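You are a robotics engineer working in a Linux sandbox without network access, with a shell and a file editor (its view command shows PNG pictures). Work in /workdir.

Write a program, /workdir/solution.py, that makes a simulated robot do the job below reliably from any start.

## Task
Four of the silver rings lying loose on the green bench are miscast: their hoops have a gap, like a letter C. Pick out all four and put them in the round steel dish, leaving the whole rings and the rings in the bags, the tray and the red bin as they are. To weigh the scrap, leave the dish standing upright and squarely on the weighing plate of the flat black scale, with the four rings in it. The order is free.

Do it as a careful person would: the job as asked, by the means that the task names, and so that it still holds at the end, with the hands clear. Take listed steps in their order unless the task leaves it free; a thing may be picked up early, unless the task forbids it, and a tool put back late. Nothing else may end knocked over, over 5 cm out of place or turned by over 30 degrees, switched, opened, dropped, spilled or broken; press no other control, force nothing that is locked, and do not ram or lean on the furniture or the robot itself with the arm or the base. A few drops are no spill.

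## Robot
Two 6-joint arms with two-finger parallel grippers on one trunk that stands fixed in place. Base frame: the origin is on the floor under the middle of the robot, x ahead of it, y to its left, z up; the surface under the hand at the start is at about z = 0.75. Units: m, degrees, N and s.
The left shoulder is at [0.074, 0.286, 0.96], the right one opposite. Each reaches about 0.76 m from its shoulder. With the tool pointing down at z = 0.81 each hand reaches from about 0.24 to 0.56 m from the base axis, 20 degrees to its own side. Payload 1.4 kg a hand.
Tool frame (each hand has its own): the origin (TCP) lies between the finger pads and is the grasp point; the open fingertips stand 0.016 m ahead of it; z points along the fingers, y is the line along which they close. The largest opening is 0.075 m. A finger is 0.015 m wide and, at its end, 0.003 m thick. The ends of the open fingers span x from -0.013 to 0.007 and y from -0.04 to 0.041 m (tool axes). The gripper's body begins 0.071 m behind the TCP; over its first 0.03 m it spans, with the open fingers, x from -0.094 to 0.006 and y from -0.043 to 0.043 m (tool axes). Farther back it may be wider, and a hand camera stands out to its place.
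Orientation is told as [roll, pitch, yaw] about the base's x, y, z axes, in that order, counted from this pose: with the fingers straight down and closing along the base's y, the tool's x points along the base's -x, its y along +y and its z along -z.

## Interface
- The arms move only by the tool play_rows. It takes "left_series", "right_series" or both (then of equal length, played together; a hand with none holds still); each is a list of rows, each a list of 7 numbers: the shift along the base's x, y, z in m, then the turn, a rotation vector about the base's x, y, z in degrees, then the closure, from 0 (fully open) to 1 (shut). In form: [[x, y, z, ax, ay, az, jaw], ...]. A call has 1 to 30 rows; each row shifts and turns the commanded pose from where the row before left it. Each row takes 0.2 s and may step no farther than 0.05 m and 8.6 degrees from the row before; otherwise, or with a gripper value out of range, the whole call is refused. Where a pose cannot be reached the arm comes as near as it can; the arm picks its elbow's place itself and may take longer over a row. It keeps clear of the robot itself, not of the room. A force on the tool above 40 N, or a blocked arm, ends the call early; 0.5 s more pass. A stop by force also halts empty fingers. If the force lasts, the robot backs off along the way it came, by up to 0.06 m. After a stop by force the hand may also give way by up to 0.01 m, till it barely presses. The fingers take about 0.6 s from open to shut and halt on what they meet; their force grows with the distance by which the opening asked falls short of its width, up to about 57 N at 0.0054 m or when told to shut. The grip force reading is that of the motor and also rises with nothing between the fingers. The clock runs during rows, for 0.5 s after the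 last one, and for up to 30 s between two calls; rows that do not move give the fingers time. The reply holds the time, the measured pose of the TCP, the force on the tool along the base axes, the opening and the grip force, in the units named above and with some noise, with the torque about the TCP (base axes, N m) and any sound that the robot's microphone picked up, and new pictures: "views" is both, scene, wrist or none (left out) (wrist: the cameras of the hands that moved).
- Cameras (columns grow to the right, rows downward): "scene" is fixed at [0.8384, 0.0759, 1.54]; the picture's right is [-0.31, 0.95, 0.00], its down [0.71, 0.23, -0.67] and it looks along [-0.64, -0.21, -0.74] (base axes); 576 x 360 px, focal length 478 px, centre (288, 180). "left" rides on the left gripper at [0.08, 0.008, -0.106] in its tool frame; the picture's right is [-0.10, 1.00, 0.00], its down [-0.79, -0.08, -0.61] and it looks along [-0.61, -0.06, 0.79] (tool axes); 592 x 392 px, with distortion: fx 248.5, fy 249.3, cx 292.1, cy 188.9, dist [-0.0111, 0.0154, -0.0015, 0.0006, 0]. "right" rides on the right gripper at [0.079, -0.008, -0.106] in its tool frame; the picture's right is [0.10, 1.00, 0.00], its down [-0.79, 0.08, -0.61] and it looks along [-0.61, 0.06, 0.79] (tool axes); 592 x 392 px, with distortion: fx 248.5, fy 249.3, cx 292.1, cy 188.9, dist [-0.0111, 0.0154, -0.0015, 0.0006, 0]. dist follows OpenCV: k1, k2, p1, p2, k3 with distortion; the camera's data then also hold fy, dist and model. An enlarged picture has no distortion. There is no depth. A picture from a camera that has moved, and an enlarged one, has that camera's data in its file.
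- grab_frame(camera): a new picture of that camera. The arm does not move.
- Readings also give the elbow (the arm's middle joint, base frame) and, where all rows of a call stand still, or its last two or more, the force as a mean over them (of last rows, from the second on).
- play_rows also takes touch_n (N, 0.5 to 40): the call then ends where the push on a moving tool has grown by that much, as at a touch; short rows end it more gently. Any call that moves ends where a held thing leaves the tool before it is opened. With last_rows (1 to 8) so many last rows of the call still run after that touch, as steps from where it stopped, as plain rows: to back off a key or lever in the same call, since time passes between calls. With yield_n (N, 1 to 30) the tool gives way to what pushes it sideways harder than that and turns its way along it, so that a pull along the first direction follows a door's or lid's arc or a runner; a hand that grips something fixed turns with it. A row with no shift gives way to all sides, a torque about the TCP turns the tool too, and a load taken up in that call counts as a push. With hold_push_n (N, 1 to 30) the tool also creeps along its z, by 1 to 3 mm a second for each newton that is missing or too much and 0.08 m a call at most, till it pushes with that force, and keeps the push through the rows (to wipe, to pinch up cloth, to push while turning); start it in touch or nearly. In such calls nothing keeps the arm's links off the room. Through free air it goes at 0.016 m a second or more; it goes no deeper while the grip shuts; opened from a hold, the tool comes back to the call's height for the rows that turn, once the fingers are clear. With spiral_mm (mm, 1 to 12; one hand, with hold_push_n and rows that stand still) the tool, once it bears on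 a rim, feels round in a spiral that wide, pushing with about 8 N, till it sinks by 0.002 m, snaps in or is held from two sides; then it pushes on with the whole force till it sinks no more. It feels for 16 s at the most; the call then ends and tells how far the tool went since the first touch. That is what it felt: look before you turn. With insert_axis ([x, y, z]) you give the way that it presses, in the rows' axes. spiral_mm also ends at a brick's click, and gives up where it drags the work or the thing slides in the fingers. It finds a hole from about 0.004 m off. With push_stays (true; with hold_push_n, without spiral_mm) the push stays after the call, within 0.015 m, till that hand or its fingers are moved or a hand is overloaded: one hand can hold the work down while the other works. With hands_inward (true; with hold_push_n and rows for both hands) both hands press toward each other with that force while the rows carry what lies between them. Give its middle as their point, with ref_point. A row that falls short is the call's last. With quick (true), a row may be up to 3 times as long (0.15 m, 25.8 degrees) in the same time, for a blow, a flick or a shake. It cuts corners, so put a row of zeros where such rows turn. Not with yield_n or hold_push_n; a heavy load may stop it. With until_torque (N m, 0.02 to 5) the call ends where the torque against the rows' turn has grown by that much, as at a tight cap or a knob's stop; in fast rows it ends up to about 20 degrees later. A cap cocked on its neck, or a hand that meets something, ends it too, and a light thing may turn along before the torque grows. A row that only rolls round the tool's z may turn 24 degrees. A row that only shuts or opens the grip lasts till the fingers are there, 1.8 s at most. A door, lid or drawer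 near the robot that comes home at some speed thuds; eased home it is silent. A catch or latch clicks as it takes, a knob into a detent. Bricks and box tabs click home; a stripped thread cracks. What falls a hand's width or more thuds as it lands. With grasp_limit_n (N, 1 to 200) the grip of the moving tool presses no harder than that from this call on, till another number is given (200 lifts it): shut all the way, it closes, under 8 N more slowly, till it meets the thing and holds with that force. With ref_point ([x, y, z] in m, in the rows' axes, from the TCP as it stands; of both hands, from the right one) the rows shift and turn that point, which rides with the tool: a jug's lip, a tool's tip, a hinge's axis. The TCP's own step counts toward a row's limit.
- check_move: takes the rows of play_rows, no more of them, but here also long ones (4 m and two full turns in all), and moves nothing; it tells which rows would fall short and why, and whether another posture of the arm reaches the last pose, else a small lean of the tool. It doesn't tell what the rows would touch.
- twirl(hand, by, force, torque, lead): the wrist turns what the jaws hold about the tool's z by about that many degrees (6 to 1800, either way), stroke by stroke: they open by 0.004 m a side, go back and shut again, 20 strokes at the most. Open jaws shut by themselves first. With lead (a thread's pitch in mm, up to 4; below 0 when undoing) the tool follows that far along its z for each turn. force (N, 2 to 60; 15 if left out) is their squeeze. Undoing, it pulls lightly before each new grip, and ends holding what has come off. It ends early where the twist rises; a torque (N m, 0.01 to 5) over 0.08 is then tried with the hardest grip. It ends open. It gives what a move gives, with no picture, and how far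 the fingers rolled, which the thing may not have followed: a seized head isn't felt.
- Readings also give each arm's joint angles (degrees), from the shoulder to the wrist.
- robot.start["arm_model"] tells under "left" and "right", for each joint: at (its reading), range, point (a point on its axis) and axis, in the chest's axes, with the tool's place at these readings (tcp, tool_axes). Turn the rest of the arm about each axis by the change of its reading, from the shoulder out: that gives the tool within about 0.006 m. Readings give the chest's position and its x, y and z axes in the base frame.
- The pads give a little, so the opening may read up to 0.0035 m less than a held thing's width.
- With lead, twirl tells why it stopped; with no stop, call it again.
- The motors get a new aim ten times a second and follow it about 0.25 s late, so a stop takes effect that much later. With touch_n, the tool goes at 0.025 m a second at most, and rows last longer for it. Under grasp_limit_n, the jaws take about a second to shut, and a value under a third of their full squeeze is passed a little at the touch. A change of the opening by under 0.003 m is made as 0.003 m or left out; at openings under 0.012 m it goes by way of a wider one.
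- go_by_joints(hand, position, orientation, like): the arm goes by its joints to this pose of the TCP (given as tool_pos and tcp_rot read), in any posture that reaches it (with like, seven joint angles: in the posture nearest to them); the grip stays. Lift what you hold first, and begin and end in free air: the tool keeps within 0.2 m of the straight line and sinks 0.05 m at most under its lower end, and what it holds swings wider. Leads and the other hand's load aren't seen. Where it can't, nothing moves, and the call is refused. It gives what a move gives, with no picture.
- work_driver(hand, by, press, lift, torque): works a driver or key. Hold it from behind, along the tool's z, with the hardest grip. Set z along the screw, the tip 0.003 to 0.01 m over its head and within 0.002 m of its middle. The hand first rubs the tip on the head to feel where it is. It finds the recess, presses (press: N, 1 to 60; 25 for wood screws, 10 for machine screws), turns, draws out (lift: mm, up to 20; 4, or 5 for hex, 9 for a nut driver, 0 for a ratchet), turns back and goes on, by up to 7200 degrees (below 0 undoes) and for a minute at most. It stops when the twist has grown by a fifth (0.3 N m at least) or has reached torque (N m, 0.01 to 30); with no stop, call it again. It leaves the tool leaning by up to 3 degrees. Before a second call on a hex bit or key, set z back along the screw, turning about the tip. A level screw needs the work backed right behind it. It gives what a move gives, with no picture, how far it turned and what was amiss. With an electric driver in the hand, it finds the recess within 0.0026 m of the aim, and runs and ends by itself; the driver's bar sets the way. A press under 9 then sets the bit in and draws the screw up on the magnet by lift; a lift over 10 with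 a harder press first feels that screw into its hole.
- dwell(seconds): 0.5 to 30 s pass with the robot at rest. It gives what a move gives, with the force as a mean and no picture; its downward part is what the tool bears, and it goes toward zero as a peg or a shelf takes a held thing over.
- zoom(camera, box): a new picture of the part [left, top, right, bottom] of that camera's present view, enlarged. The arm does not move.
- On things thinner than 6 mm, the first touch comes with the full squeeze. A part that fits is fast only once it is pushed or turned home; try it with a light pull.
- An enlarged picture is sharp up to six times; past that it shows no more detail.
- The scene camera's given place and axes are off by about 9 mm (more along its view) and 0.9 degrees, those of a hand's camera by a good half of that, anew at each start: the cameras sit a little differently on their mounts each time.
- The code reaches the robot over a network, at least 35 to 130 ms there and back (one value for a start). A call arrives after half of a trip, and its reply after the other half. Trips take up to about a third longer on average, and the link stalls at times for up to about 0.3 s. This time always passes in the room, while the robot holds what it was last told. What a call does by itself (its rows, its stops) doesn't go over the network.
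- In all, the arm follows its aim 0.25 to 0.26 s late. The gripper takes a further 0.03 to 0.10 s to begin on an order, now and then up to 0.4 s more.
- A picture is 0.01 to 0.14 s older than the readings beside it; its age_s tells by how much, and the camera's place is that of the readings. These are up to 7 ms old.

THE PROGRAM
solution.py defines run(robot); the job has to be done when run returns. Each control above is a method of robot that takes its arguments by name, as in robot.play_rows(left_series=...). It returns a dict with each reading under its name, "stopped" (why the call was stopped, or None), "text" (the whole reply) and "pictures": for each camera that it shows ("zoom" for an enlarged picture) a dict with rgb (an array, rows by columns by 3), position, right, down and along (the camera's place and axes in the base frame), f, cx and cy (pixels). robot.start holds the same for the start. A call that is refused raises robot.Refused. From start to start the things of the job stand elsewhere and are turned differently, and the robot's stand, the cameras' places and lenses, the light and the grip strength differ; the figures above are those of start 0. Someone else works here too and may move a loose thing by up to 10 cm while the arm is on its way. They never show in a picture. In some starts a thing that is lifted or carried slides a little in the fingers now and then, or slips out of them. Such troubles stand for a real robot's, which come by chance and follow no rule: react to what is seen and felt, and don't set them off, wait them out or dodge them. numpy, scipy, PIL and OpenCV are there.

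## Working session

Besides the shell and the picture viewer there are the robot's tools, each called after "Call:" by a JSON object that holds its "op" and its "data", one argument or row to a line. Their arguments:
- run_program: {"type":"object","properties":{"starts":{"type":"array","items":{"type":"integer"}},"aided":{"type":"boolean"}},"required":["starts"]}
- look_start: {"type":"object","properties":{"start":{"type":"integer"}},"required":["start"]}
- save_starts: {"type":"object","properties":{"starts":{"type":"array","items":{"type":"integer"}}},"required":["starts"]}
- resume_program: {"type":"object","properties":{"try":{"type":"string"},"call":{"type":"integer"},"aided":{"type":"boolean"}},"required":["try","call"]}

Start 0 reads:
clock: 0.0
left_tool_pos: [0.2692, 0.0419, 1.0068]
left_tcp_rot: [0.6, 0.0, -0.2]
left_ft_force: [-0.1, 0.4, -1.1]
left_torque: [0.0, -0.01, 0.01]
left_width: 0.0749
left_grip_force: 0.1
left_joint angles: [45.7, 20.9, 0.0, 73.6, 85.8, 90.4, 45.6]
left_elbow: [0.14, 0.218, 1.2071]
right_tool_pos: [0.3187, -0.2313, 1.0091]
right_tcp_rot: [0.4, 0.1, 0.0]
right_ft_force: [-0.1, -0.2, -0.4]
right_torque: [0.0, -0.01, 0.01]
right_width: 0.0749
right_grip_force: 0.2
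right_joint angles: [12.6, 8.7, 0.0, 88.6, 82.7, 89.6, 12.6]
right_elbow: [0.1179, -0.287, 1.2212]
chest position: [-0.0001, 0.0001, 0.9598]
chest axes: [[1.0, 0.0, 0.0], [0.0, 1.0, 0.0], [0.0, 0.0, 1.0]]
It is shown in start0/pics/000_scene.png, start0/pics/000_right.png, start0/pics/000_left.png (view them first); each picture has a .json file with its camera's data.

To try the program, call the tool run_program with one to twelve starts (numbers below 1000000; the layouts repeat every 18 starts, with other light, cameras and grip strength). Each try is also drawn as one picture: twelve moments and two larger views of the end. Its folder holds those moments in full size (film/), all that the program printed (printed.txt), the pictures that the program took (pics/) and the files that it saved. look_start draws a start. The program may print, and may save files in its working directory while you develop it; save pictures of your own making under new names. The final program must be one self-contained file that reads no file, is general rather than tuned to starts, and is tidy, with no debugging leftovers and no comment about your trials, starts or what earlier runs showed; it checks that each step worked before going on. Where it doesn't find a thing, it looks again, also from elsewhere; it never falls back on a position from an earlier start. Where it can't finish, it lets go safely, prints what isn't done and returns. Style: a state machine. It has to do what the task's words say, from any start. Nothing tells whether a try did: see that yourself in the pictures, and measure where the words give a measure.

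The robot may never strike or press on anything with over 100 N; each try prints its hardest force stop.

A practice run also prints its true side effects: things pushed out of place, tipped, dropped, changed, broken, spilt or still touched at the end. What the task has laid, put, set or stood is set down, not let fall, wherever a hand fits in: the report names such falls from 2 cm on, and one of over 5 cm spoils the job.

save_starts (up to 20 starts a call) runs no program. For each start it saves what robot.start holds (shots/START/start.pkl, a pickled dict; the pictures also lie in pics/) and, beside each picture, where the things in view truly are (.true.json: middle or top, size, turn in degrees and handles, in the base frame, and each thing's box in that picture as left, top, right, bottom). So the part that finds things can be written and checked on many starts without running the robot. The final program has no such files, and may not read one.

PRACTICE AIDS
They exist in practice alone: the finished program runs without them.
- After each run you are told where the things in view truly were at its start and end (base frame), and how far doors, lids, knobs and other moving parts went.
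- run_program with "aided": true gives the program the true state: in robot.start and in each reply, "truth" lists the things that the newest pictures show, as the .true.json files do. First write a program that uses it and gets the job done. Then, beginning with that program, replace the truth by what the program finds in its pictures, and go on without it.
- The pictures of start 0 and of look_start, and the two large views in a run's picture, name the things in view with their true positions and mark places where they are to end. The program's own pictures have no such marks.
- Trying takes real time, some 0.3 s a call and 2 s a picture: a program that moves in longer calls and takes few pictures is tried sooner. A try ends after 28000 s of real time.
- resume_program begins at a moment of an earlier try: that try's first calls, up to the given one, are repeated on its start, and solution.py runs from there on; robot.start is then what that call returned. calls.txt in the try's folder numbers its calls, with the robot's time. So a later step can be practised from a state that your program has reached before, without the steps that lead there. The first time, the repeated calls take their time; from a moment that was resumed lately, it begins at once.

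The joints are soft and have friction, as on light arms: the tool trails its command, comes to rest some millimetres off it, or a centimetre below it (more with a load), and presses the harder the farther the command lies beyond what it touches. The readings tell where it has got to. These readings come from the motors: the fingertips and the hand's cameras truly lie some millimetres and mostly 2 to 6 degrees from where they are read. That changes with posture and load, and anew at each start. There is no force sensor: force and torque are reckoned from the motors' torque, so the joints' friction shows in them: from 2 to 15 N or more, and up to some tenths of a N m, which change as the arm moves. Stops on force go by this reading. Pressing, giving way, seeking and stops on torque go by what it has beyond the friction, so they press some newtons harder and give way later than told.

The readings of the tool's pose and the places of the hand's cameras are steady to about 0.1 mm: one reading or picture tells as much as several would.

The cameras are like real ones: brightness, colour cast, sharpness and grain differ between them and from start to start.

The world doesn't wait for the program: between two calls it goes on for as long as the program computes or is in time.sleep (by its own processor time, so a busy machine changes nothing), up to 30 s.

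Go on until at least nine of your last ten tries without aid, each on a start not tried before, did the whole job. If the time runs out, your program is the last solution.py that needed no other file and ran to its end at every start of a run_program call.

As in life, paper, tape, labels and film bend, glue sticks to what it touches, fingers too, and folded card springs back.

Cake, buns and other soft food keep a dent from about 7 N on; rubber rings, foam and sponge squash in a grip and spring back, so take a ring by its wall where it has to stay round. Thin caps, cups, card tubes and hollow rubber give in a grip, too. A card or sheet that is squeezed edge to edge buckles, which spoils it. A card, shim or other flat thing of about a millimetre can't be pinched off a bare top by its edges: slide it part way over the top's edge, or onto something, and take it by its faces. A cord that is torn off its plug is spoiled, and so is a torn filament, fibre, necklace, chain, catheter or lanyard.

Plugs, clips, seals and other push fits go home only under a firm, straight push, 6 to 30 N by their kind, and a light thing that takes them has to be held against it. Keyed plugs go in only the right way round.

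```bash
cd /workdir; ls -laR . | head -60; cat start0/pics/*.json; nproc; free -g; python3 -V
```

```text
.:
total 16
drwxr-xr-x  4 agent agent 4096 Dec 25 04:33 .
drwxr-xr-x 22 root  root  4096 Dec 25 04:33 ..
drwxr-xr-x  2 agent agent 4096 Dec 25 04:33 pics
drwxr-xr-x  3 agent agent 4096 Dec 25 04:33 start0

./pics:
total 8
drwxr-xr-x 2 agent agent 4096 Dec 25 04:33 .
drwxr-xr-x 4 agent agent 4096 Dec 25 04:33 ..

./start0:
total 12
drwxr-xr-x 3 agent agent 4096 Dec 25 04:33 .
drwxr-xr-x 4 agent agent 4096 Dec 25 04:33 ..
drwxr-xr-x 2 agent agent 4096 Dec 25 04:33 pics

./start0/pics:
total 1068
drwxr-xr-x 2 agent agent   4096 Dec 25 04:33 .
drwxr-xr-x 3 agent agent   4096 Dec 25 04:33 ..
-rw-r--r-- 1 agent agent    278 Jan  1  1970 000_left.json
-rw-r--r-- 1 agent agent 327574 Jan  1  1970 000_left.png
-rw-r--r-- 1 agent agent    274 Jan  1  1970 000_right.json
-rw-r--r-- 1 agent agent 391319 Jan  1  1970 000_right.png
-rw-r--r-- 1 agent agent    195 Jan  1  1970 000_scene.json
-rw-r--r-- 1 agent agent 349683 Jan  1  1970 000_scene.png
{"position": [0.1896, 0.0488, 1.1133], "right": [0.1002, 0.9949, 0.0103], "down": [0.7869, -0.0855, 0.6112], "along": [0.6089, -0.0532, -0.7915], "f": 248.5, "cx": 292.1, "cy": 188.9, "fy": 249.3, "dist": [-0.0111, 0.0154, -0.0015, 0.0006, 0], "model": "radial", "age_s": 0.033}{"position": [0.2381, -0.2408, 1.1152], "right": [-0.0981, 0.9952, 0.0064], "down": [0.7886, 0.0738, 0.6105], "along": [0.607, 0.065, -0.792], "f": 248.5, "cx": 292.1, "cy": 188.9, "fy": 249.3, "dist": [-0.0111, 0.0154, -0.0015, 0.0006, 0], "model": "radial", "age_s": 0.02}{"position": [0.8384, 0.0759, 1.54], "right": [-0.3136, 0.9496, 0.0], "down": [0.7054, 0.233, -0.6695], "along": [-0.6357, -0.2099, -0.7428], "f": 477.8, "cx": 288.0, "cy": 180.0, "age_s": 0.045}2
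               total        used        free      shared  buff/cache   available
Mem:               3           0           3           0           0           3
Swap:              0           0           0
Python 3.13.15
```

View /workdir/start0/pics/000_scene.png

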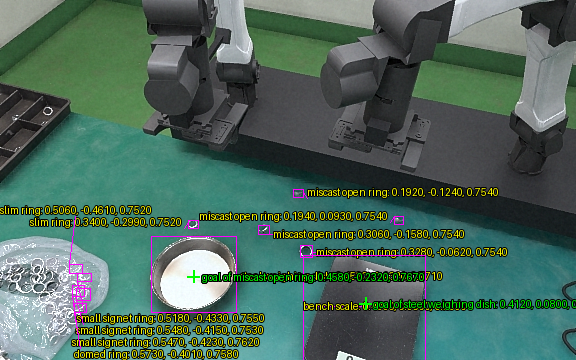

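View /workdir/start0/pics/000_right.png

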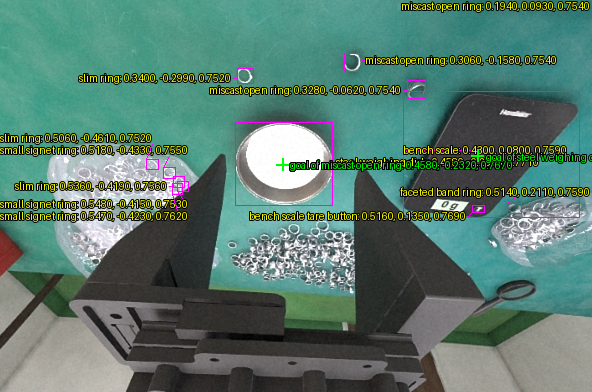

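View /workdir/start0/pics/000_left.png

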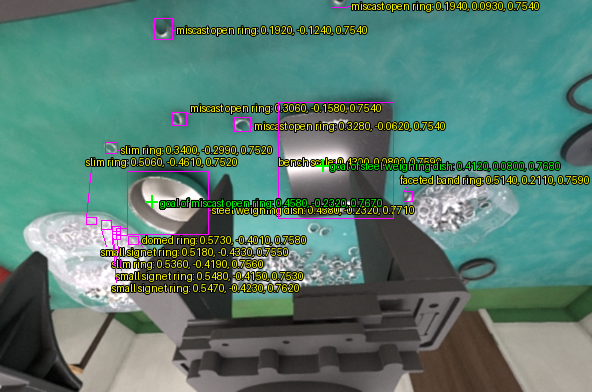

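Call:
{"op": "save_starts", "data": {
  "starts": [0,1,2,3,4,5,6,7,8,9,10,11,12,13,14,15,16,17]
}}

```text
shots/0: start.pkl, pics/000_scene.true.json, pics/000_right.true.json, pics/000_left.true.json
shots/1: start.pkl, pics/000_scene.true.json, pics/000_right.true.json, pics/000_left.true.json
shots/2: start.pkl, pics/000_scene.true.json, pics/000_right.true.json, pics/000_left.true.json
shots/3: start.pkl, pics/000_scene.true.json, pics/000_right.true.json, pics/000_left.true.json
shots/4: start.pkl, pics/000_scene.true.json, pics/000_right.true.json, pics/000_left.true.json
shots/5: start.pkl, pics/000_scene.true.json, pics/000_right.true.json, pics/000_left.true.json
shots/6: start.pkl, pics/000_scene.true.json, pics/000_right.true.json, pics/000_left.true.json
shots/7: start.pkl, pics/000_scene.true.json, pics/000_right.true.json, pics/000_left.true.json
shots/8: start.pkl, pics/000_scene.true.json, pics/000_right.true.json, pics/000_left.true.json
shots/9: start.pkl, pics/000_scene.true.json, pics/000_right.true.json, pics/000_left.true.json
shots/10: start.pkl, pics/000_scene.true.json, pics/000_right.true.json, pics/000_left.true.json
shots/11: start.pkl, pics/000_scene.true.json, pics/000_right.true.json, pics/000_left.true.json
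shots/12: start.pkl, pics/000_scene.true.json, pics/000_right.true.json, pics/000_left.true.json
shots/13: start.pkl, pics/000_scene.true.json, pics/000_right.true.json, pics/000_left.true.json
shots/14: start.pkl, pics/000_scene.true.json, pics/000_right.true.json, pics/000_left.true.json
shots/15: start.pkl, pics/000_scene.true.json, pics/000_right.true.json, pics/000_left.true.json
shots/16: start.pkl, pics/000_scene.true.json, pics/000_right.true.json, pics/000_left.true.json
shots/17: start.pkl, pics/000_scene.true.json, pics/000_right.true.json, pics/000_left.true.json
```

```bash
cd /workdir; ls -R shots/0; python3 -c "
import pickle,json
s=pickle.load(open('shots/0/start.pkl','rb'))
for k,v in s.items():
    if k=='pictures':
        for c,p in v.items(): print(c,{a:(b if a!='rgb' else b.shape) for a,b in p.items()})
    else: print(k,repr(v))
"; cat shots/0/pics/000_scene.true.json; echo; cat shots/0/pics/000_right.true.json; pip list 2>/dev/null
```

```text
shots/0:
pics
start.pkl

shots/0/pics:
000_left.json
000_left.png
000_left.true.json
000_right.json
000_right.png
000_right.true.json
000_scene.json
000_scene.png
000_scene.true.json
stopped None
text 'clock: 0.0\nleft_tool_pos: [0.2692, 0.0419, 1.0068]\nleft_tcp_rot: [0.6, 0.0, -0.2]\nleft_ft_force: [-0.1, 0.4, -1.1]\nleft_torque: [0.0, -0.01, 0.01]\nleft_width: 0.0749\nleft_grip_force: 0.1\nleft_joint angles: [45.7, 20.9, 0.0, 73.6, 85.8, 90.4, 45.6]\nleft_elbow: [0.14, 0.218, 1.2071]\nright_tool_pos: [0.3187, -0.2313, 1.0091]\nright_tcp_rot: [0.4, 0.1, 0.0]\nright_ft_force: [-0.1, -0.2, -0.4]\nright_torque: [0.0, -0.01, 0.01]\nright_width: 0.0749\nright_grip_force: 0.2\nright_joint angles: [12.6, 8.7, 0.0, 88.6, 82.7, 89.6, 12.6]\nright_elbow: [0.1179, -0.287, 1.2212]\nchest position: [-0.0001, 0.0001,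 0.9598]\nchest axes: [[1.0, 0.0, 0.0], [0.0, 1.0, 0.0], [0.0, 0.0, 1.0]]'
clock 0.0
left_tool_pos [0.2692, 0.0419, 1.0068]
left_tcp_rot [0.6, 0.0, -0.2]
left_ft_force [-0.1, 0.4, -1.1]
left_torque [0.0, -0.01, 0.01]
left_width 0.0749
left_grip_force 0.1
left_joint angles [45.7, 20.9, 0.0, 73.6, 85.8, 90.4, 45.6]
left_elbow [0.14, 0.218, 1.2071]
right_tool_pos [0.3187, -0.2313, 1.0091]
right_tcp_rot [0.4, 0.1, 0.0]
right_ft_force [-0.1, -0.2, -0.4]
right_torque [0.0, -0.01, 0.01]
right_width 0.0749
right_grip_force 0.2
right_joint angles [12.6, 8.7, 0.0, 88.6, 82.7, 89.6, 12.6]
right_elbow [0.1179, -0.287, 1.2212]
chest position [-0.0001, 0.0001, 0.9598]
chest axes [[1.0, 0.0, 0.0], [0.0, 1.0, 0.0], [0.0, 0.0, 1.0]]
scene {'position': array([0.8384, 0.0759, 1.54  ]), 'right': array([-0.3136,  0.9496,  0.    ]), 'down': array([ 0.7054,  0.233 , -0.6695]), 'along': array([-0.6357, -0.2099, -0.7428]), 'f': 477.8, 'cx': 288.0, 'cy': 180.0, 'age_s': 0.045, 'rgb': (360, 576, 3)}
right {'position': array([ 0.2381, -0.2408,  1.1152]), 'right': array([-0.0981,  0.9952,  0.0064]), 'down': array([0.7886, 0.0738, 0.6105]), 'along': array([ 0.607,  0.065, -0.792]), 'f': 248.5, 'cx': 292.1, 'cy': 188.9, 'fy': 249.3, 'dist': array([-0.0111,  0.0154, -0.0015,  0.0006,  0.    ]), 'model': 'radial', 'age_s': 0.02, 'rgb': (392, 592, 3)}
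left {'position': array([0.1896, 0.0488, 1.1133]), 'right': array([0.1002, 0.9949, 0.0103]), 'down': array([ 0.7869, -0.0855,  0.6112]), 'along': array([ 0.6089, -0.0532, -0.7915]), 'f': 248.5, 'cx': 292.1, 'cy': 188.9, 'fy': 249.3, 'dist': array([-0.0111,  0.0154, -0.0015,  0.0006,  0.    ]), 'model': 'radial', 'age_s': 0.033, 'rgb': (392, 592, 3)}
arm_model {'left': {'at': [45.75, 20.94, 0.0, 73.63, 85.85, 90.41, 45.59], 'range': [[-148.0, 173.0], [-88.0, 118.0], [0.0, 0.0], [2.0, 175.0], [-88.0, 88.0], [2.0, 178.0], [-118.0, 118.0]], 'point': [[0.06, 0.3, -0.0409], [0.0739, 0.2857, 0.0], [0.0739, 0.2857, 0.0], [0.1398, 0.2181, 0.2466], [0.3135, 0.0397, 0.2869], [0.3407, 0.0118, 0.2126], [0.3132, 0.0405, 0.1776]], 'axis': [[0.0, 0.0, -1.0], [0.7163, 0.6978, 0.0], [0.0, 0.0, 0.0], [0.7163, 0.6978, 0.0], [0.7163, 0.6978, 0.0], [0.6978, -0.7163, -0.0073], [0.0, -0.0102, 0.9999]], 'slides': [False, False, False, False, False, False, False], 'tcp': [0.2692, 0.042, 0.0466], 'tool_axes': [[-1.0, 0.0028, 0.0], [0.0028, 0.9999, 0.0102], [0.0, 0.0102, -0.9999]]}, 'right': {'at': [12.59, 8.7, 0.0, 88.63, 82.7, 89.62, 12.57], 'range': [[-148.0, 173.0], [-88.0, 118.0], [0.0, 0.0], [2.0, 175.0], [-88.0, 88.0], [2.0, 178.0], [-118.0, 118.0]], 'point': [[0.06, -0.3, -0.0409], [0.0795, -0.2956, 0.0], [0.0795, -0.2956, 0.0], [0.1185, -0.2869, 0.261], [0.3631, -0.2323, 0.2892], [0.4016, -0.2237, 0.2152], [0.363, -0.2321, 0.1799]], 'axis': [[0.0, 0.0, 1.0], [-0.2181, 0.9759, 0.0], [0.0, 0.0, 0.0], [-0.2181, 0.9759, 0.0], [-0.2181, 0.9759, 0.0], [-0.9759, -0.2181, 0.0005], [-0.0019, 0.0063, -1.0]], 'slides': [False, False, False, False, False, False, False], 'tcp': [0.3187, -0.2313, 0.049], 'tool_axes': [[-1.0, -0.0005, 0.0019], [-0.0005, 1.0, 0.0063], [-0.0019, 0.0063, -1.0]]}}
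{"time_s": 0.0, "things": [{"name": "miscast open ring", "centre": [0.192, -0.124, 0.754], "size": [0.019, 0.02, 0.013], "yaw": 10.0, "tilt": 14, "foot_top_z": [0.746, 0.763], "box": [293, 189, 303, 197]}, {"name": "steel weighing dish", "centre": [0.458, -0.232, 0.771], "size": [0.15, 0.146, 0.042], "yaw": -57.0, "tilt": 0, "foot_top_z": [0.75, 0.792], "box": [151, 236, 236, 312]}, {"name": "miscast open ring", "centre": [0.306, -0.158, 0.754], "size": [0.019, 0.02, 0.013], "yaw": 73.0, "tilt": 14, "foot_top_z": [0.746, 0.763], "box": [258, 225, 269, 234]}, {"name": "miscast open ring", "centre": [0.328, -0.062, 0.754], "size": [0.021, 0.023, 0.013], "yaw": -152.0, "tilt": 12, "foot_top_z": [0.746, 0.763], "box": [300, 245, 312, 257]}, {"name": "miscast open ring", "centre": [0.194, 0.093, 0.754], "size": [0.017, 0.018, 0.013], "yaw": -27.0, "tilt": 15, "foot_top_z": [0.746, 0.763], "box": [394, 216, 403, 224]}, {"name": "bench scale pan", "top": [0.412, 0.08, 0.768], "size": [0.146, 0.14], "yaw": 90.0}, {"name": "slim ring", "centre": [0.34, -0.299, 0.752], "size": [0.021, 0.019, 0.004], "yaw": 90.0, "tilt": 2, "foot_top_z": [0.749, 0.754], "box": [188, 220, 198, 228]}, {"name": "bench scale", "centre": [0.43, 0.08, 0.759], "size": [0.17, 0.22, 0.018], "yaw": 90.0, "tilt": 0, "foot_top_z": [0.75, 0.768], "box": [303, 255, 425, 360]}, {"name": "bench scale tare button", "centre": [0.516, 0.135, 0.769], "handles": [[0.516, 0.135, 0.771]], "moves": "slides", "axis": [0.0, 0.0, -1.0], "now": -0.0, "shut_open": [0.0, 0.002]}, {"name": "small signet ring", "centre": [0.518, -0.433, 0.755], "size": [0.022, 0.019, 0.01], "yaw": -38.0, "tilt": 163, "foot_top_z": [0.746, 0.763], "box": [77, 273, 91, 281]}, {"name": "slim ring", "centre": [0.536, -0.419, 0.756], "size": [0.022, 0.02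, 0.004], "yaw": -109.0, "tilt": 154, "foot_top_z": [0.748, 0.764]}, {"name": "small signet ring", "centre": [0.548, -0.415, 0.753], "size": [0.025, 0.022, 0.01], "yaw": 124.0, "tilt": 171, "foot_top_z": [0.746, 0.761], "box": [76, 288, 90, 300]}, {"name": "small signet ring", "centre": [0.547, -0.423, 0.762], "size": [0.022, 0.019, 0.01], "yaw": -27.0, "tilt": 15, "foot_top_z": [0.754, 0.769], "box": [72, 285, 84, 296]}, {"name": "slim ring", "centre": [0.506, -0.461, 0.752], "size": [0.022, 0.02, 0.004], "yaw": 112.0, "tilt": 1, "foot_top_z": [0.75, 0.754], "box": [69, 264, 82, 273]}, {"name": "domed ring", "centre": [0.573, -0.401, 0.758], "size": [0.02, 0.019, 0.013], "yaw": 106.0, "tilt": 151, "foot_top_z": [0.747, 0.768], "box": [74, 303, 86, 312]}, {"name": "faceted band ring", "centre": [0.514, 0.211, 0.759], "size": [0.019, 0.018, 0.006], "yaw": -20.0, "tilt": 90, "foot_top_z": [0.746, 0.772]}]}
{"time_s": 0.0, "things": [{"name": "miscast open ring", "centre": [0.192, -0.124, 0.754], "size": [0.019, 0.02, 0.013], "yaw": 10.0, "tilt": 14, "foot_top_z": [0.746, 0.763]}, {"name": "steel weighing dish", "centre": [0.458, -0.232, 0.771], "size": [0.15, 0.146, 0.042], "yaw": -57.0, "tilt": 0, "foot_top_z": [0.75, 0.792], "box": [235, 122, 332, 205]}, {"name": "miscast open ring", "centre": [0.306, -0.158, 0.754], "size": [0.019, 0.02, 0.013], "yaw": 73.0, "tilt": 14, "foot_top_z": [0.746, 0.763], "box": [344, 53, 361, 71]}, {"name": "miscast open ring", "centre": [0.328, -0.062, 0.754], "size": [0.021, 0.023, 0.013], "yaw": -152.0, "tilt": 12, "foot_top_z": [0.746, 0.763], "box": [407, 80, 425, 98]}, {"name": "miscast open ring", "centre": [0.194, 0.093, 0.754], "size": [0.017, 0.018, 0.013], "yaw": -27.0, "tilt": 15, "foot_top_z": [0.746, 0.763], "box": [609, -28, 618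, -19]}, {"name": "bench scale pan", "top": [0.412, 0.08, 0.768], "size": [0.146, 0.14], "yaw": 90.0}, {"name": "slim ring", "centre": [0.34, -0.299, 0.752], "size": [0.021, 0.019, 0.004], "yaw": 90.0, "tilt": 2, "foot_top_z": [0.749, 0.754], "box": [237, 68, 253, 83]}, {"name": "bench scale", "centre": [0.43, 0.08, 0.759], "size": [0.17, 0.22, 0.018], "yaw": 90.0, "tilt": 0, "foot_top_z": [0.75, 0.768], "box": [403, 91, 579, 217]}, {"name": "bench scale tare button", "centre": [0.516, 0.135, 0.769], "handles": [[0.516, 0.135, 0.771]], "moves": "slides", "axis": [0.0, 0.0, -1.0], "now": -0.0, "shut_open": [0.0, 0.002], "box": [472, 205, 484, 212]}, {"name": "small signet ring", "centre": [0.518, -0.433, 0.755], "size": [0.022, 0.019, 0.01], "yaw": -38.0, "tilt": 163, "foot_top_z": [0.746, 0.763], "box": [163, 167, 175, 178]}, {"name": "slim ring", "centre": [0.536, -0.419, 0.756], "size": [0.022, 0.02, 0.004], "yaw": -109.0, "tilt": 154, "foot_top_z": [0.748, 0.764], "box": [173, 176, 184, 187]}, {"name": "small signet ring", "centre": [0.548, -0.415, 0.753], "size": [0.025, 0.022, 0.01], "yaw": 124.0, "tilt": 171, "foot_top_z": [0.746, 0.761], "box": [177, 181, 188, 191]}, {"name": "small signet ring", "centre": [0.547, -0.423, 0.762], "size": [0.022, 0.019, 0.01], "yaw": -27.0, "tilt": 15, "foot_top_z": [0.754, 0.769], "box": [172, 183, 182, 194]}, {"name": "slim ring", "centre": [0.506, -0.461, 0.752], "size": [0.022, 0.02, 0.004], "yaw": 112.0, "tilt": 1, "foot_top_z": [0.75, 0.754], "box": [146, 159, 158, 169]}, {"name": "domed ring", "centre": [0.573, -0.401, 0.758], "size": [0.02, 0.019, 0.013], "yaw": 106.0, "tilt": 151, "foot_top_z": [0.747, 0.768]}, {"name": "faceted band ring", "centre": [0.514, 0.211, 0.759], "size": [0.019, 0.018, 0.006], "yaw": -20.0, "tilt":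 90, "foot_top_z": [0.746, 0.772], "box": [507, 203, 521, 213]}]}
```

```bash
cd /workdir; mkdir -p w; python3 -c "
import pickle,json,numpy as np
from PIL import Image
for grp in range(3):
  im=Image.new('RGB',(576*3,360*2))
  for i in range(6):
    s=pickle.load(open(f'shots/{grp*6+i}/start.pkl','rb'))
    im.paste(Image.fromarray(s['pictures']['scene']['rgb']),((i%3)*576,(i//3)*360))
  im.save(f'w/scene{grp}.png')
for i in range(18):
    s=pickle.load(open(f'shots/{i}/start.pkl','rb'))
    T={}
    for c in ('scene','left','right'):
        for t in json.load(open(f'shots/{i}/pics/000_{c}.true.json'))['things']:
            T[(t['name'],tuple(t.get('centre',t.get('top'))))]=t
    print('---',i,s['left_tool_pos'],s['right_tool_pos'],s['chest position'],s['pictures']['scene']['position'],s['pictures']['scene']['along'],s['pictures']['scene']['f'])
    for k,t in sorted(T.items()):
        print('   ',k,t.get('size'),t.get('yaw'),t.get('tilt'))
" > w/truths.txt; head -150 w/truths.txt
```

```text
--- 0 [0.2692, 0.0419, 1.0068] [0.3187, -0.2313, 1.0091] [-0.0001, 0.0001, 0.9598] [0.8384 0.0759 1.54  ] [-0.6357 -0.2099 -0.7428] 477.8
    ('bench scale', (0.43, 0.08, 0.759)) [0.17, 0.22, 0.018] 90.0 0
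    ('bench scale pan', (0.412, 0.08, 0.768)) [0.146, 0.14] 90.0 None
    ('bench scale tare button', (0.516, 0.135, 0.769)) None None None
    ('domed ring', (0.573, -0.401, 0.758)) [0.02, 0.019, 0.013] 106.0 151
    ('faceted band ring', (0.514, 0.211, 0.759)) [0.019, 0.018, 0.006] -20.0 90
    ('miscast open ring', (0.192, -0.124, 0.754)) [0.019, 0.02, 0.013] 10.0 14
    ('miscast open ring', (0.194, 0.093, 0.754)) [0.017, 0.018, 0.013] -27.0 15
    ('miscast open ring', (0.306, -0.158, 0.754)) [0.019, 0.02, 0.013] 73.0 14
    ('miscast open ring', (0.328, -0.062, 0.754)) [0.021, 0.023, 0.013] -152.0 12
    ('slim ring', (0.34, -0.299, 0.752)) [0.021, 0.019, 0.004] 90.0 2
    ('slim ring', (0.506, -0.461, 0.752)) [0.022, 0.02, 0.004] 112.0 1
    ('slim ring', (0.536, -0.419, 0.756)) [0.022, 0.02, 0.004] -109.0 154
    ('small signet ring', (0.518, -0.433, 0.755)) [0.022, 0.019, 0.01] -38.0 163
    ('small signet ring', (0.547, -0.423, 0.762)) [0.022, 0.019, 0.01] -27.0 15
    ('small signet ring', (0.548, -0.415, 0.753)) [0.025, 0.022, 0.01] 124.0 171
    ('steel weighing dish', (0.458, -0.232, 0.771)) [0.15, 0.146, 0.042] -57.0 0
--- 1 [0.301, 0.1374, 0.9831] [0.3066, -0.1282, 0.9833] [-0.0, 0.0001, 0.9601] [1.0326 0.1094 1.3971] [-0.7587 -0.1877 -0.6239] 494.5
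    ('bench scale', (0.53, 0.13, 0.759)) [0.17, 0.22, 0.018] 90.0 0
    ('bench scale pan', (0.512, 0.13, 0.768)) [0.146, 0.14] 90.0 None
    ('bench scale tare button', (0.616, 0.185, 0.769)) None None None
    ('faceted band ring', (0.598, 0.309, 0.757)) [0.021, 0.02, 0.006] -83.0 28
    ('faceted band ring', (0.607, 0.302, 0.756)) [0.02, 0.019, 0.006] -31.0 160
    ('faceted band ring', (0.614, 0.261, 0.759)) [0.019, 0.018, 0.006] -20.0 90
    ('faceted band ring', (0.621, 0.297, 0.767)) [0.019, 0.018, 0.006] -58.0 39
    ('faceted band ring', (0.623, 0.292, 0.763)) [0.021, 0.02, 0.006] 12.0 48
    ('faceted band ring', (0.623, 0.305, 0.767)) [0.019, 0.018, 0.006] 132.0 128
    ('faceted band ring', (0.632, 0.28, 0.759)) [0.019, 0.018, 0.006] -42.0 132
    ('miscast open ring', (0.23, 0.073, 0.754)) [0.017, 0.018, 0.013] 76.0 15
    ('miscast open ring', (0.355, 0.091, 0.754)) [0.019, 0.02, 0.013] -11.0 14
    ('miscast open ring', (0.388, -0.102, 0.754)) [0.021, 0.023, 0.013] 154.0 12
    ('miscast open ring', (0.411, -0.054, 0.754)) [0.019, 0.02, 0.013] 14.0 14
    ('slim ring', (0.44, -0.249, 0.752)) [0.021, 0.019, 0.004] 90.0 2
    ('steel weighing dish', (0.576, -0.117, 0.771)) [0.15, 0.146, 0.042] -4.0 0
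--- 2 [0.2677, 0.0567, 0.9837] [0.3366, -0.2052, 0.9836] [0.0001, 0.0001, 0.96] [ 0.8114 -0.0203  1.6107] [-0.5306 -0.0353 -0.8469] 476.0
    ('bench scale', (0.48, 0.13, 0.759)) [0.17, 0.22, 0.018] 90.0 0
    ('bench scale pan', (0.462, 0.13, 0.768)) [0.146, 0.14] 90.0 None
    ('bench scale tare button', (0.566, 0.185, 0.769)) None None None
    ('miscast open ring', (0.263, 0.124, 0.754)) [0.017, 0.018, 0.013] -44.0 15
    ('miscast open ring', (0.365, -0.176, 0.754)) [0.019, 0.02, 0.013] -20.0 14
    ('miscast open ring', (0.379, 0.001, 0.754)) [0.019, 0.02, 0.013] 177.0 14
    ('miscast open ring', (0.41, -0.089, 0.754)) [0.021, 0.023, 0.013] -177.0 12
    ('slim ring', (0.39, -0.249, 0.752)) [0.021, 0.019, 0.004] 90.0 2
    ('slim ring', (0.556, -0.411, 0.752)) [0.022, 0.02, 0.004] 112.0 1
    ('slim ring', (0.586, -0.391, 0.752)) [0.023, 0.021, 0.004] 34.0 2
    ('slim ring', (0.586, -0.369, 0.756)) [0.022, 0.02, 0.004] -109.0 154
    ('small signet ring', (0.568, -0.383, 0.755)) [0.022, 0.019, 0.01] -38.0 163
    ('small signet ring', (0.593, -0.391, 0.756)) [0.024, 0.021, 0.01] -161.0 176
    ('small signet ring', (0.597, -0.373, 0.762)) [0.022, 0.019, 0.01] -27.0 15
    ('small signet ring', (0.598, -0.365, 0.753)) [0.025, 0.022, 0.01] 124.0 171
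    ('steel weighing dish', (0.528, -0.175, 0.771)) [0.15, 0.146, 0.042] -94.0 0
--- 3 [0.3163, 0.1023, 0.9843] [0.2865, -0.1699, 0.9832] [-0.0001, -0.0, 0.96] [0.8256 0.3179 1.4784] [-0.5808 -0.4423 -0.6834] 494.5
    ('bench scale', (0.43, 0.13, 0.759)) [0.17, 0.22, 0.018] 90.0 0
    ('bench scale pan', (0.412, 0.13, 0.768)) [0.146, 0.14] 90.0 None
    ('bench scale tare button', (0.516, 0.185, 0.769)) None None None
    ('faceted band ring', (0.498, 0.309, 0.757)) [0.021, 0.02, 0.006] -83.0 28
    ('faceted band ring', (0.507, 0.302, 0.756)) [0.02, 0.019, 0.006] -31.0 160
    ('faceted band ring', (0.514, 0.261, 0.759)) [0.019, 0.018, 0.006] -20.0 90
    ('faceted band ring', (0.521, 0.297, 0.767)) [0.019, 0.018, 0.006] -58.0 39
    ('faceted band ring', (0.523, 0.291, 0.763)) [0.021, 0.02, 0.006] 12.0 48
    ('faceted band ring', (0.532, 0.28, 0.759)) [0.019, 0.018, 0.006] -42.0 132
    ('miscast open ring', (0.198, 0.006, 0.754)) [0.017, 0.018, 0.013] 108.0 15
    ('miscast open ring', (0.216, -0.044, 0.754)) [0.019, 0.02, 0.013] 92.0 14
    ('miscast open ring', (0.286, 0.108, 0.754)) [0.021, 0.023, 0.013] -84.0 12
    ('miscast open ring', (0.316, -0.164, 0.754)) [0.019, 0.02, 0.013] 126.0 14
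    ('slim ring', (0.34, -0.249, 0.752)) [0.021, 0.019, 0.004] 90.0 2
    ('small signet ring', (0.586, 0.076, 0.753)) [0.027, 0.024, 0.01] -45.0 8
    ('steel weighing dish', (0.469, -0.205, 0.771)) [0.15, 0.146, 0.042] 150.0 0
--- 4 [0.2701, 0.045, 0.9841] [0.2968, -0.1541, 1.0298] [0.0, -0.0001, 0.9599] [0.743  0.4916 1.3489] [-0.5051 -0.6588 -0.5575] 494.5
    ('bench scale', (0.43, 0.08, 0.759)) [0.17, 0.22, 0.018] 90.0 0
    ('bench scale pan', (0.412, 0.08, 0.768)) [0.146, 0.14] 90.0 None
    ('bench scale tare button', (0.516, 0.135, 0.769)) None None None
    ('faceted band ring', (0.499, 0.259, 0.757)) [0.021, 0.02, 0.006] -83.0 28
    ('faceted band ring', (0.507, 0.252, 0.756)) [0.02, 0.019, 0.006] -31.0 160
    ('faceted band ring', (0.514, 0.211, 0.759)) [0.019, 0.018, 0.006] -20.0 90
    ('faceted band ring', (0.521, 0.247, 0.767)) [0.019, 0.018, 0.006] -58.0 39
    ('faceted band ring', (0.523, 0.241, 0.763)) [0.021, 0.02, 0.006] 12.0 48
    ('faceted band ring', (0.523, 0.255, 0.767)) [0.019, 0.018, 0.006] 132.0 128
    ('faceted band ring', (0.532, 0.23, 0.759)) [0.019, 0.018, 0.006] -42.0 132
    ('miscast open ring', (0.205, 0.139, 0.754)) [0.017, 0.018, 0.013] 129.0 15
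    ('miscast open ring', (0.254, -0.217, 0.754)) [0.019, 0.02, 0.013] 153.0 14
    ('miscast open ring', (0.307, -0.104, 0.754)) [0.021, 0.023, 0.013] -180.0 12
    ('miscast open ring', (0.321, -0.037, 0.754)) [0.019, 0.02, 0.013] 151.0 14
    ('slim ring', (0.34, -0.299, 0.752)) [0.021, 0.019, 0.004] 90.0 2
    ('steel weighing dish', (0.465, -0.114, 0.771)) [0.15, 0.146, 0.042] -160.0 0
--- 5 [0.3043, 0.1347, 1.0123] [0.2563, -0.47, 0.9818] [-0.0, 0.0001, 0.96] [ 0.3706 -0.6376  1.6265] [-0.0977  0.6207 -0.778 ] 494.5
    ('bench scale', (0.48, 0.13, 0.759)) [0.17, 0.22, 0.018] 90.0 0
    ('bench scale pan', (0.462, 0.13, 0.768)) [0.146, 0.14] 90.0 None
    ('bench scale tare button', (0.566, 0.185, 0.769)) None None None
    ('domed ring', (0.197, -0.748, 0.758)) [0.022, 0.021, 0.013] -133.0 12
    ('domed ring', (0.238, -0.724, 0.758)) [0.021, 0.02, 0.013] 90.0 12
    ('faceted band ring', (0.426, -0.725, 0.757)) [0.021, 0.02, 0.006] 90.0 1
    ('faceted band ring', (0.564, 0.261, 0.759)) [0.019, 0.018, 0.006] -20.0 90
    ('miscast open ring', (0.176, 0.114, 0.754)) [0.017, 0.018, 0.013] -21.0 15
    ('miscast open ring', (0.274, -0.052, 0.754)) [0.019, 0.02, 0.013] -51.0 14
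    ('miscast open ring', (0.298, 0.045, 0.754)) [0.021, 0.023, 0.013] 72.0 12
    ('miscast open ring', (0.422, -0.219, 0.754)) [0.019, 0.02, 0.013] -60.0 14
    ('slim ring', (0.39, -0.249, 0.752)) [0.021, 0.019, 0.004] 90.0 2
    ('small signet ring', (0.332, -0.723, 0.757)) [0.023, 0.02, 0.01] 90.0 9
    ('small signet ring', (0.558, -0.453, 0.753)) [0.023, 0.02, 0.01] 109.0 171
    ('small signet ring', (0.562, -0.46, 0.756)) [0.023, 0.02, 0.01] -91.0 171
    ('steel weighing dish', (0.513, -0.057, 0.771)) [0.15, 0.146, 0.042] 84.0 0
--- 6 [0.2669, 0.0539, 0.9843] [0.2968, -0.1495, 0.9831] [0.0, -0.0, 0.9599] [0.9482 0.1599 1.3813] [-0.7507 -0.2807 -0.598 ] 494.5
    ('bench scale', (0.43, 0.13, 0.759)) [0.17, 0.22, 0.018] 90.0 0
    ('bench scale pan', (0.412, 0.13, 0.768)) [0.146, 0.14] 90.0 None
    ('bench scale tare button', (0.516, 0.185, 0.769)) None None None
    ('faceted band ring', (0.514, 0.261, 0.759)) [0.019, 0.018, 0.006] -20.0 90
    ('miscast open ring', (0.266, 0.023, 0.754)) [0.017, 0.018, 0.013] 119.0 15
    ('miscast open ring', (0.268, 0.094, 0.754)) [0.021, 0.023, 0.013] 9.0 12
    ('miscast open ring', (0.271, -0.18, 0.754)) [0.019, 0.02, 0.013] 4.0 14
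    ('miscast open ring', (0.309, -0.054, 0.754)) [0.019, 0.02, 0.013] -111.0 14
    ('slim ring', (0.34, -0.249, 0.752)) [0.021, 0.019, 0.004] 90.0 2
    ('slim ring', (0.536, -0.369, 0.756)) [0.022, 0.02, 0.004] -109.0 154
    ('small signet ring', (0.518, -0.383, 0.755)) [0.022, 0.019, 0.01] -38.0 163
    ('small signet ring', (0.547, -0.373, 0.762)) [0.022, 0.019, 0.01] -27.0 15
    ('small signet ring', (0.548, -0.365, 0.753)) [0.025, 0.022, 0.01] 124.0 171
    ('small signet ring', (0.586, 0.076, 0.753)) [0.027, 0.024, 0.01] -45.0 8
    ('small signet ring', (0.616, -0.087, 0.753)) [0.028, 0.025, 0.01] 46.0 7
    ('steel weighing dish', (0.459, -0.175, 0.771)) [0.15, 0.146, 0.042] -74.0 0
--- 7 [0.2937, 0.16, 0.9836] [0.2674, -0.4532, 1.0011] [-0.0, -0.0001, 0.9601] [ 1.2634 -0.0124  1.663 ] [-0.7545  0.0562 -0.6539] 494.5
    ('bench scale', (0.53, 0.18, 0.759)) [0.17, 0.22, 0.018] 90.0 0
    ('bench scale pan', (0.512, 0.18, 0.768)) [0.146, 0.14] 90.0 None
    ('bench scale tare button', (0.616, 0.235, 0.769)) None None None
    ('domed ring', (0.247, -0.698, 0.758)) [0.022, 0.021, 0.013] -133.0 12
    ('domed ring', (0.288, -0.674, 0.758)) [0.021, 0.02, 0.013] 90.0 12
    ('faceted band ring', (0.435, -0.698, 0.757)) [0.022, 0.021, 0.006] -133.0 1
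    ('faceted band ring', (0.476, -0.675, 0.757)) [0.021, 0.02, 0.006] 90.0 1
    ('miscast open ring', (0.235, 0.074, 0.754)) [0.017, 0.018, 0.013] 57.0 15
    ('miscast open ring', (0.44, 0.066, 0.754)) [0.021, 0.023, 0.013] -121.0 12
    ('miscast open ring', (0.446, -0.125, 0.754)) [0.019, 0.02, 0.013] 126.0 14
    ('miscast open ring', (0.45, -0.058, 0.754)) [0.019, 0.02, 0.013] 144.0 14
    ('ribbed ring', (0.29, -0.756, 0.758)) [0.023, 0.022, 0.012] 4.0 10
    ('slim ring', (0.44, -0.199, 0.752)) [0.021, 0.019, 0.004] 90.0 2
    ('small signet ring', (0.382, -0.674, 0.757)) [0.023, 0.02, 0.01] 90.0 9
    ('sorting tray', (0.36, -0.76, 0.767)) [0.3, 0.24, 0.035] -180.0 0
    ('steel weighing dish', (0.558, -0.014, 0.771)) [0.15, 0.146, 0.042] -177.0 0
--- 8 [0.3125, 0.115, 0.9841] [0.2967, -0.1515, 0.9835] [0.0, -0.0001, 0.9599] [1.3063 0.0326 1.5859] [-0.8036 -0.0454 -0.5934] 494.5
    ('bench scale', (0.48, 0.13, 0.759)) [0.17, 0.22, 0.018] 90.0 0
    ('bench scale pan', (0.462, 0.13, 0.768)) [0.146, 0.14] 90.0 None
    ('bench scale tare button', (0.566, 0.185, 0.769)) None None None
    ('faceted band ring', (0.548, 0.309, 0.757)) [0.021, 0.02, 0.006] -83.0 28
    ('faceted band ring', (0.557, 0.302, 0.756)) [0.02, 0.019, 0.006] -31.0 160
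    ('faceted band ring', (0.564, 0.261, 0.759)) [0.019, 0.018, 0.006] -20.0 90
    ('faceted band ring', (0.571, 0.297, 0.767)) [0.019, 0.018, 0.006] -58.0 39
    ('faceted band ring', (0.573, 0.291, 0.763)) [0.021, 0.02, 0.006] 12.0 48
    ('faceted band ring', (0.573, 0.305, 0.767)) [0.019, 0.018, 0.006] 132.0 128
    ('faceted band ring', (0.582, 0.28, 0.759)) [0.019, 0.018, 0.006] -42.0 132
    ('miscast open ring', (0.249, 0.03, 0.754)) [0.017, 0.018, 0.013] -45.0 15
    ('miscast open ring', (0.287, -0.107, 0.754)) [0.019, 0.02, 0.013] 111.0 14
    ('miscast open ring', (0.306, -0.029, 0.754)) [0.019, 0.02, 0.013] 5.0 14
```

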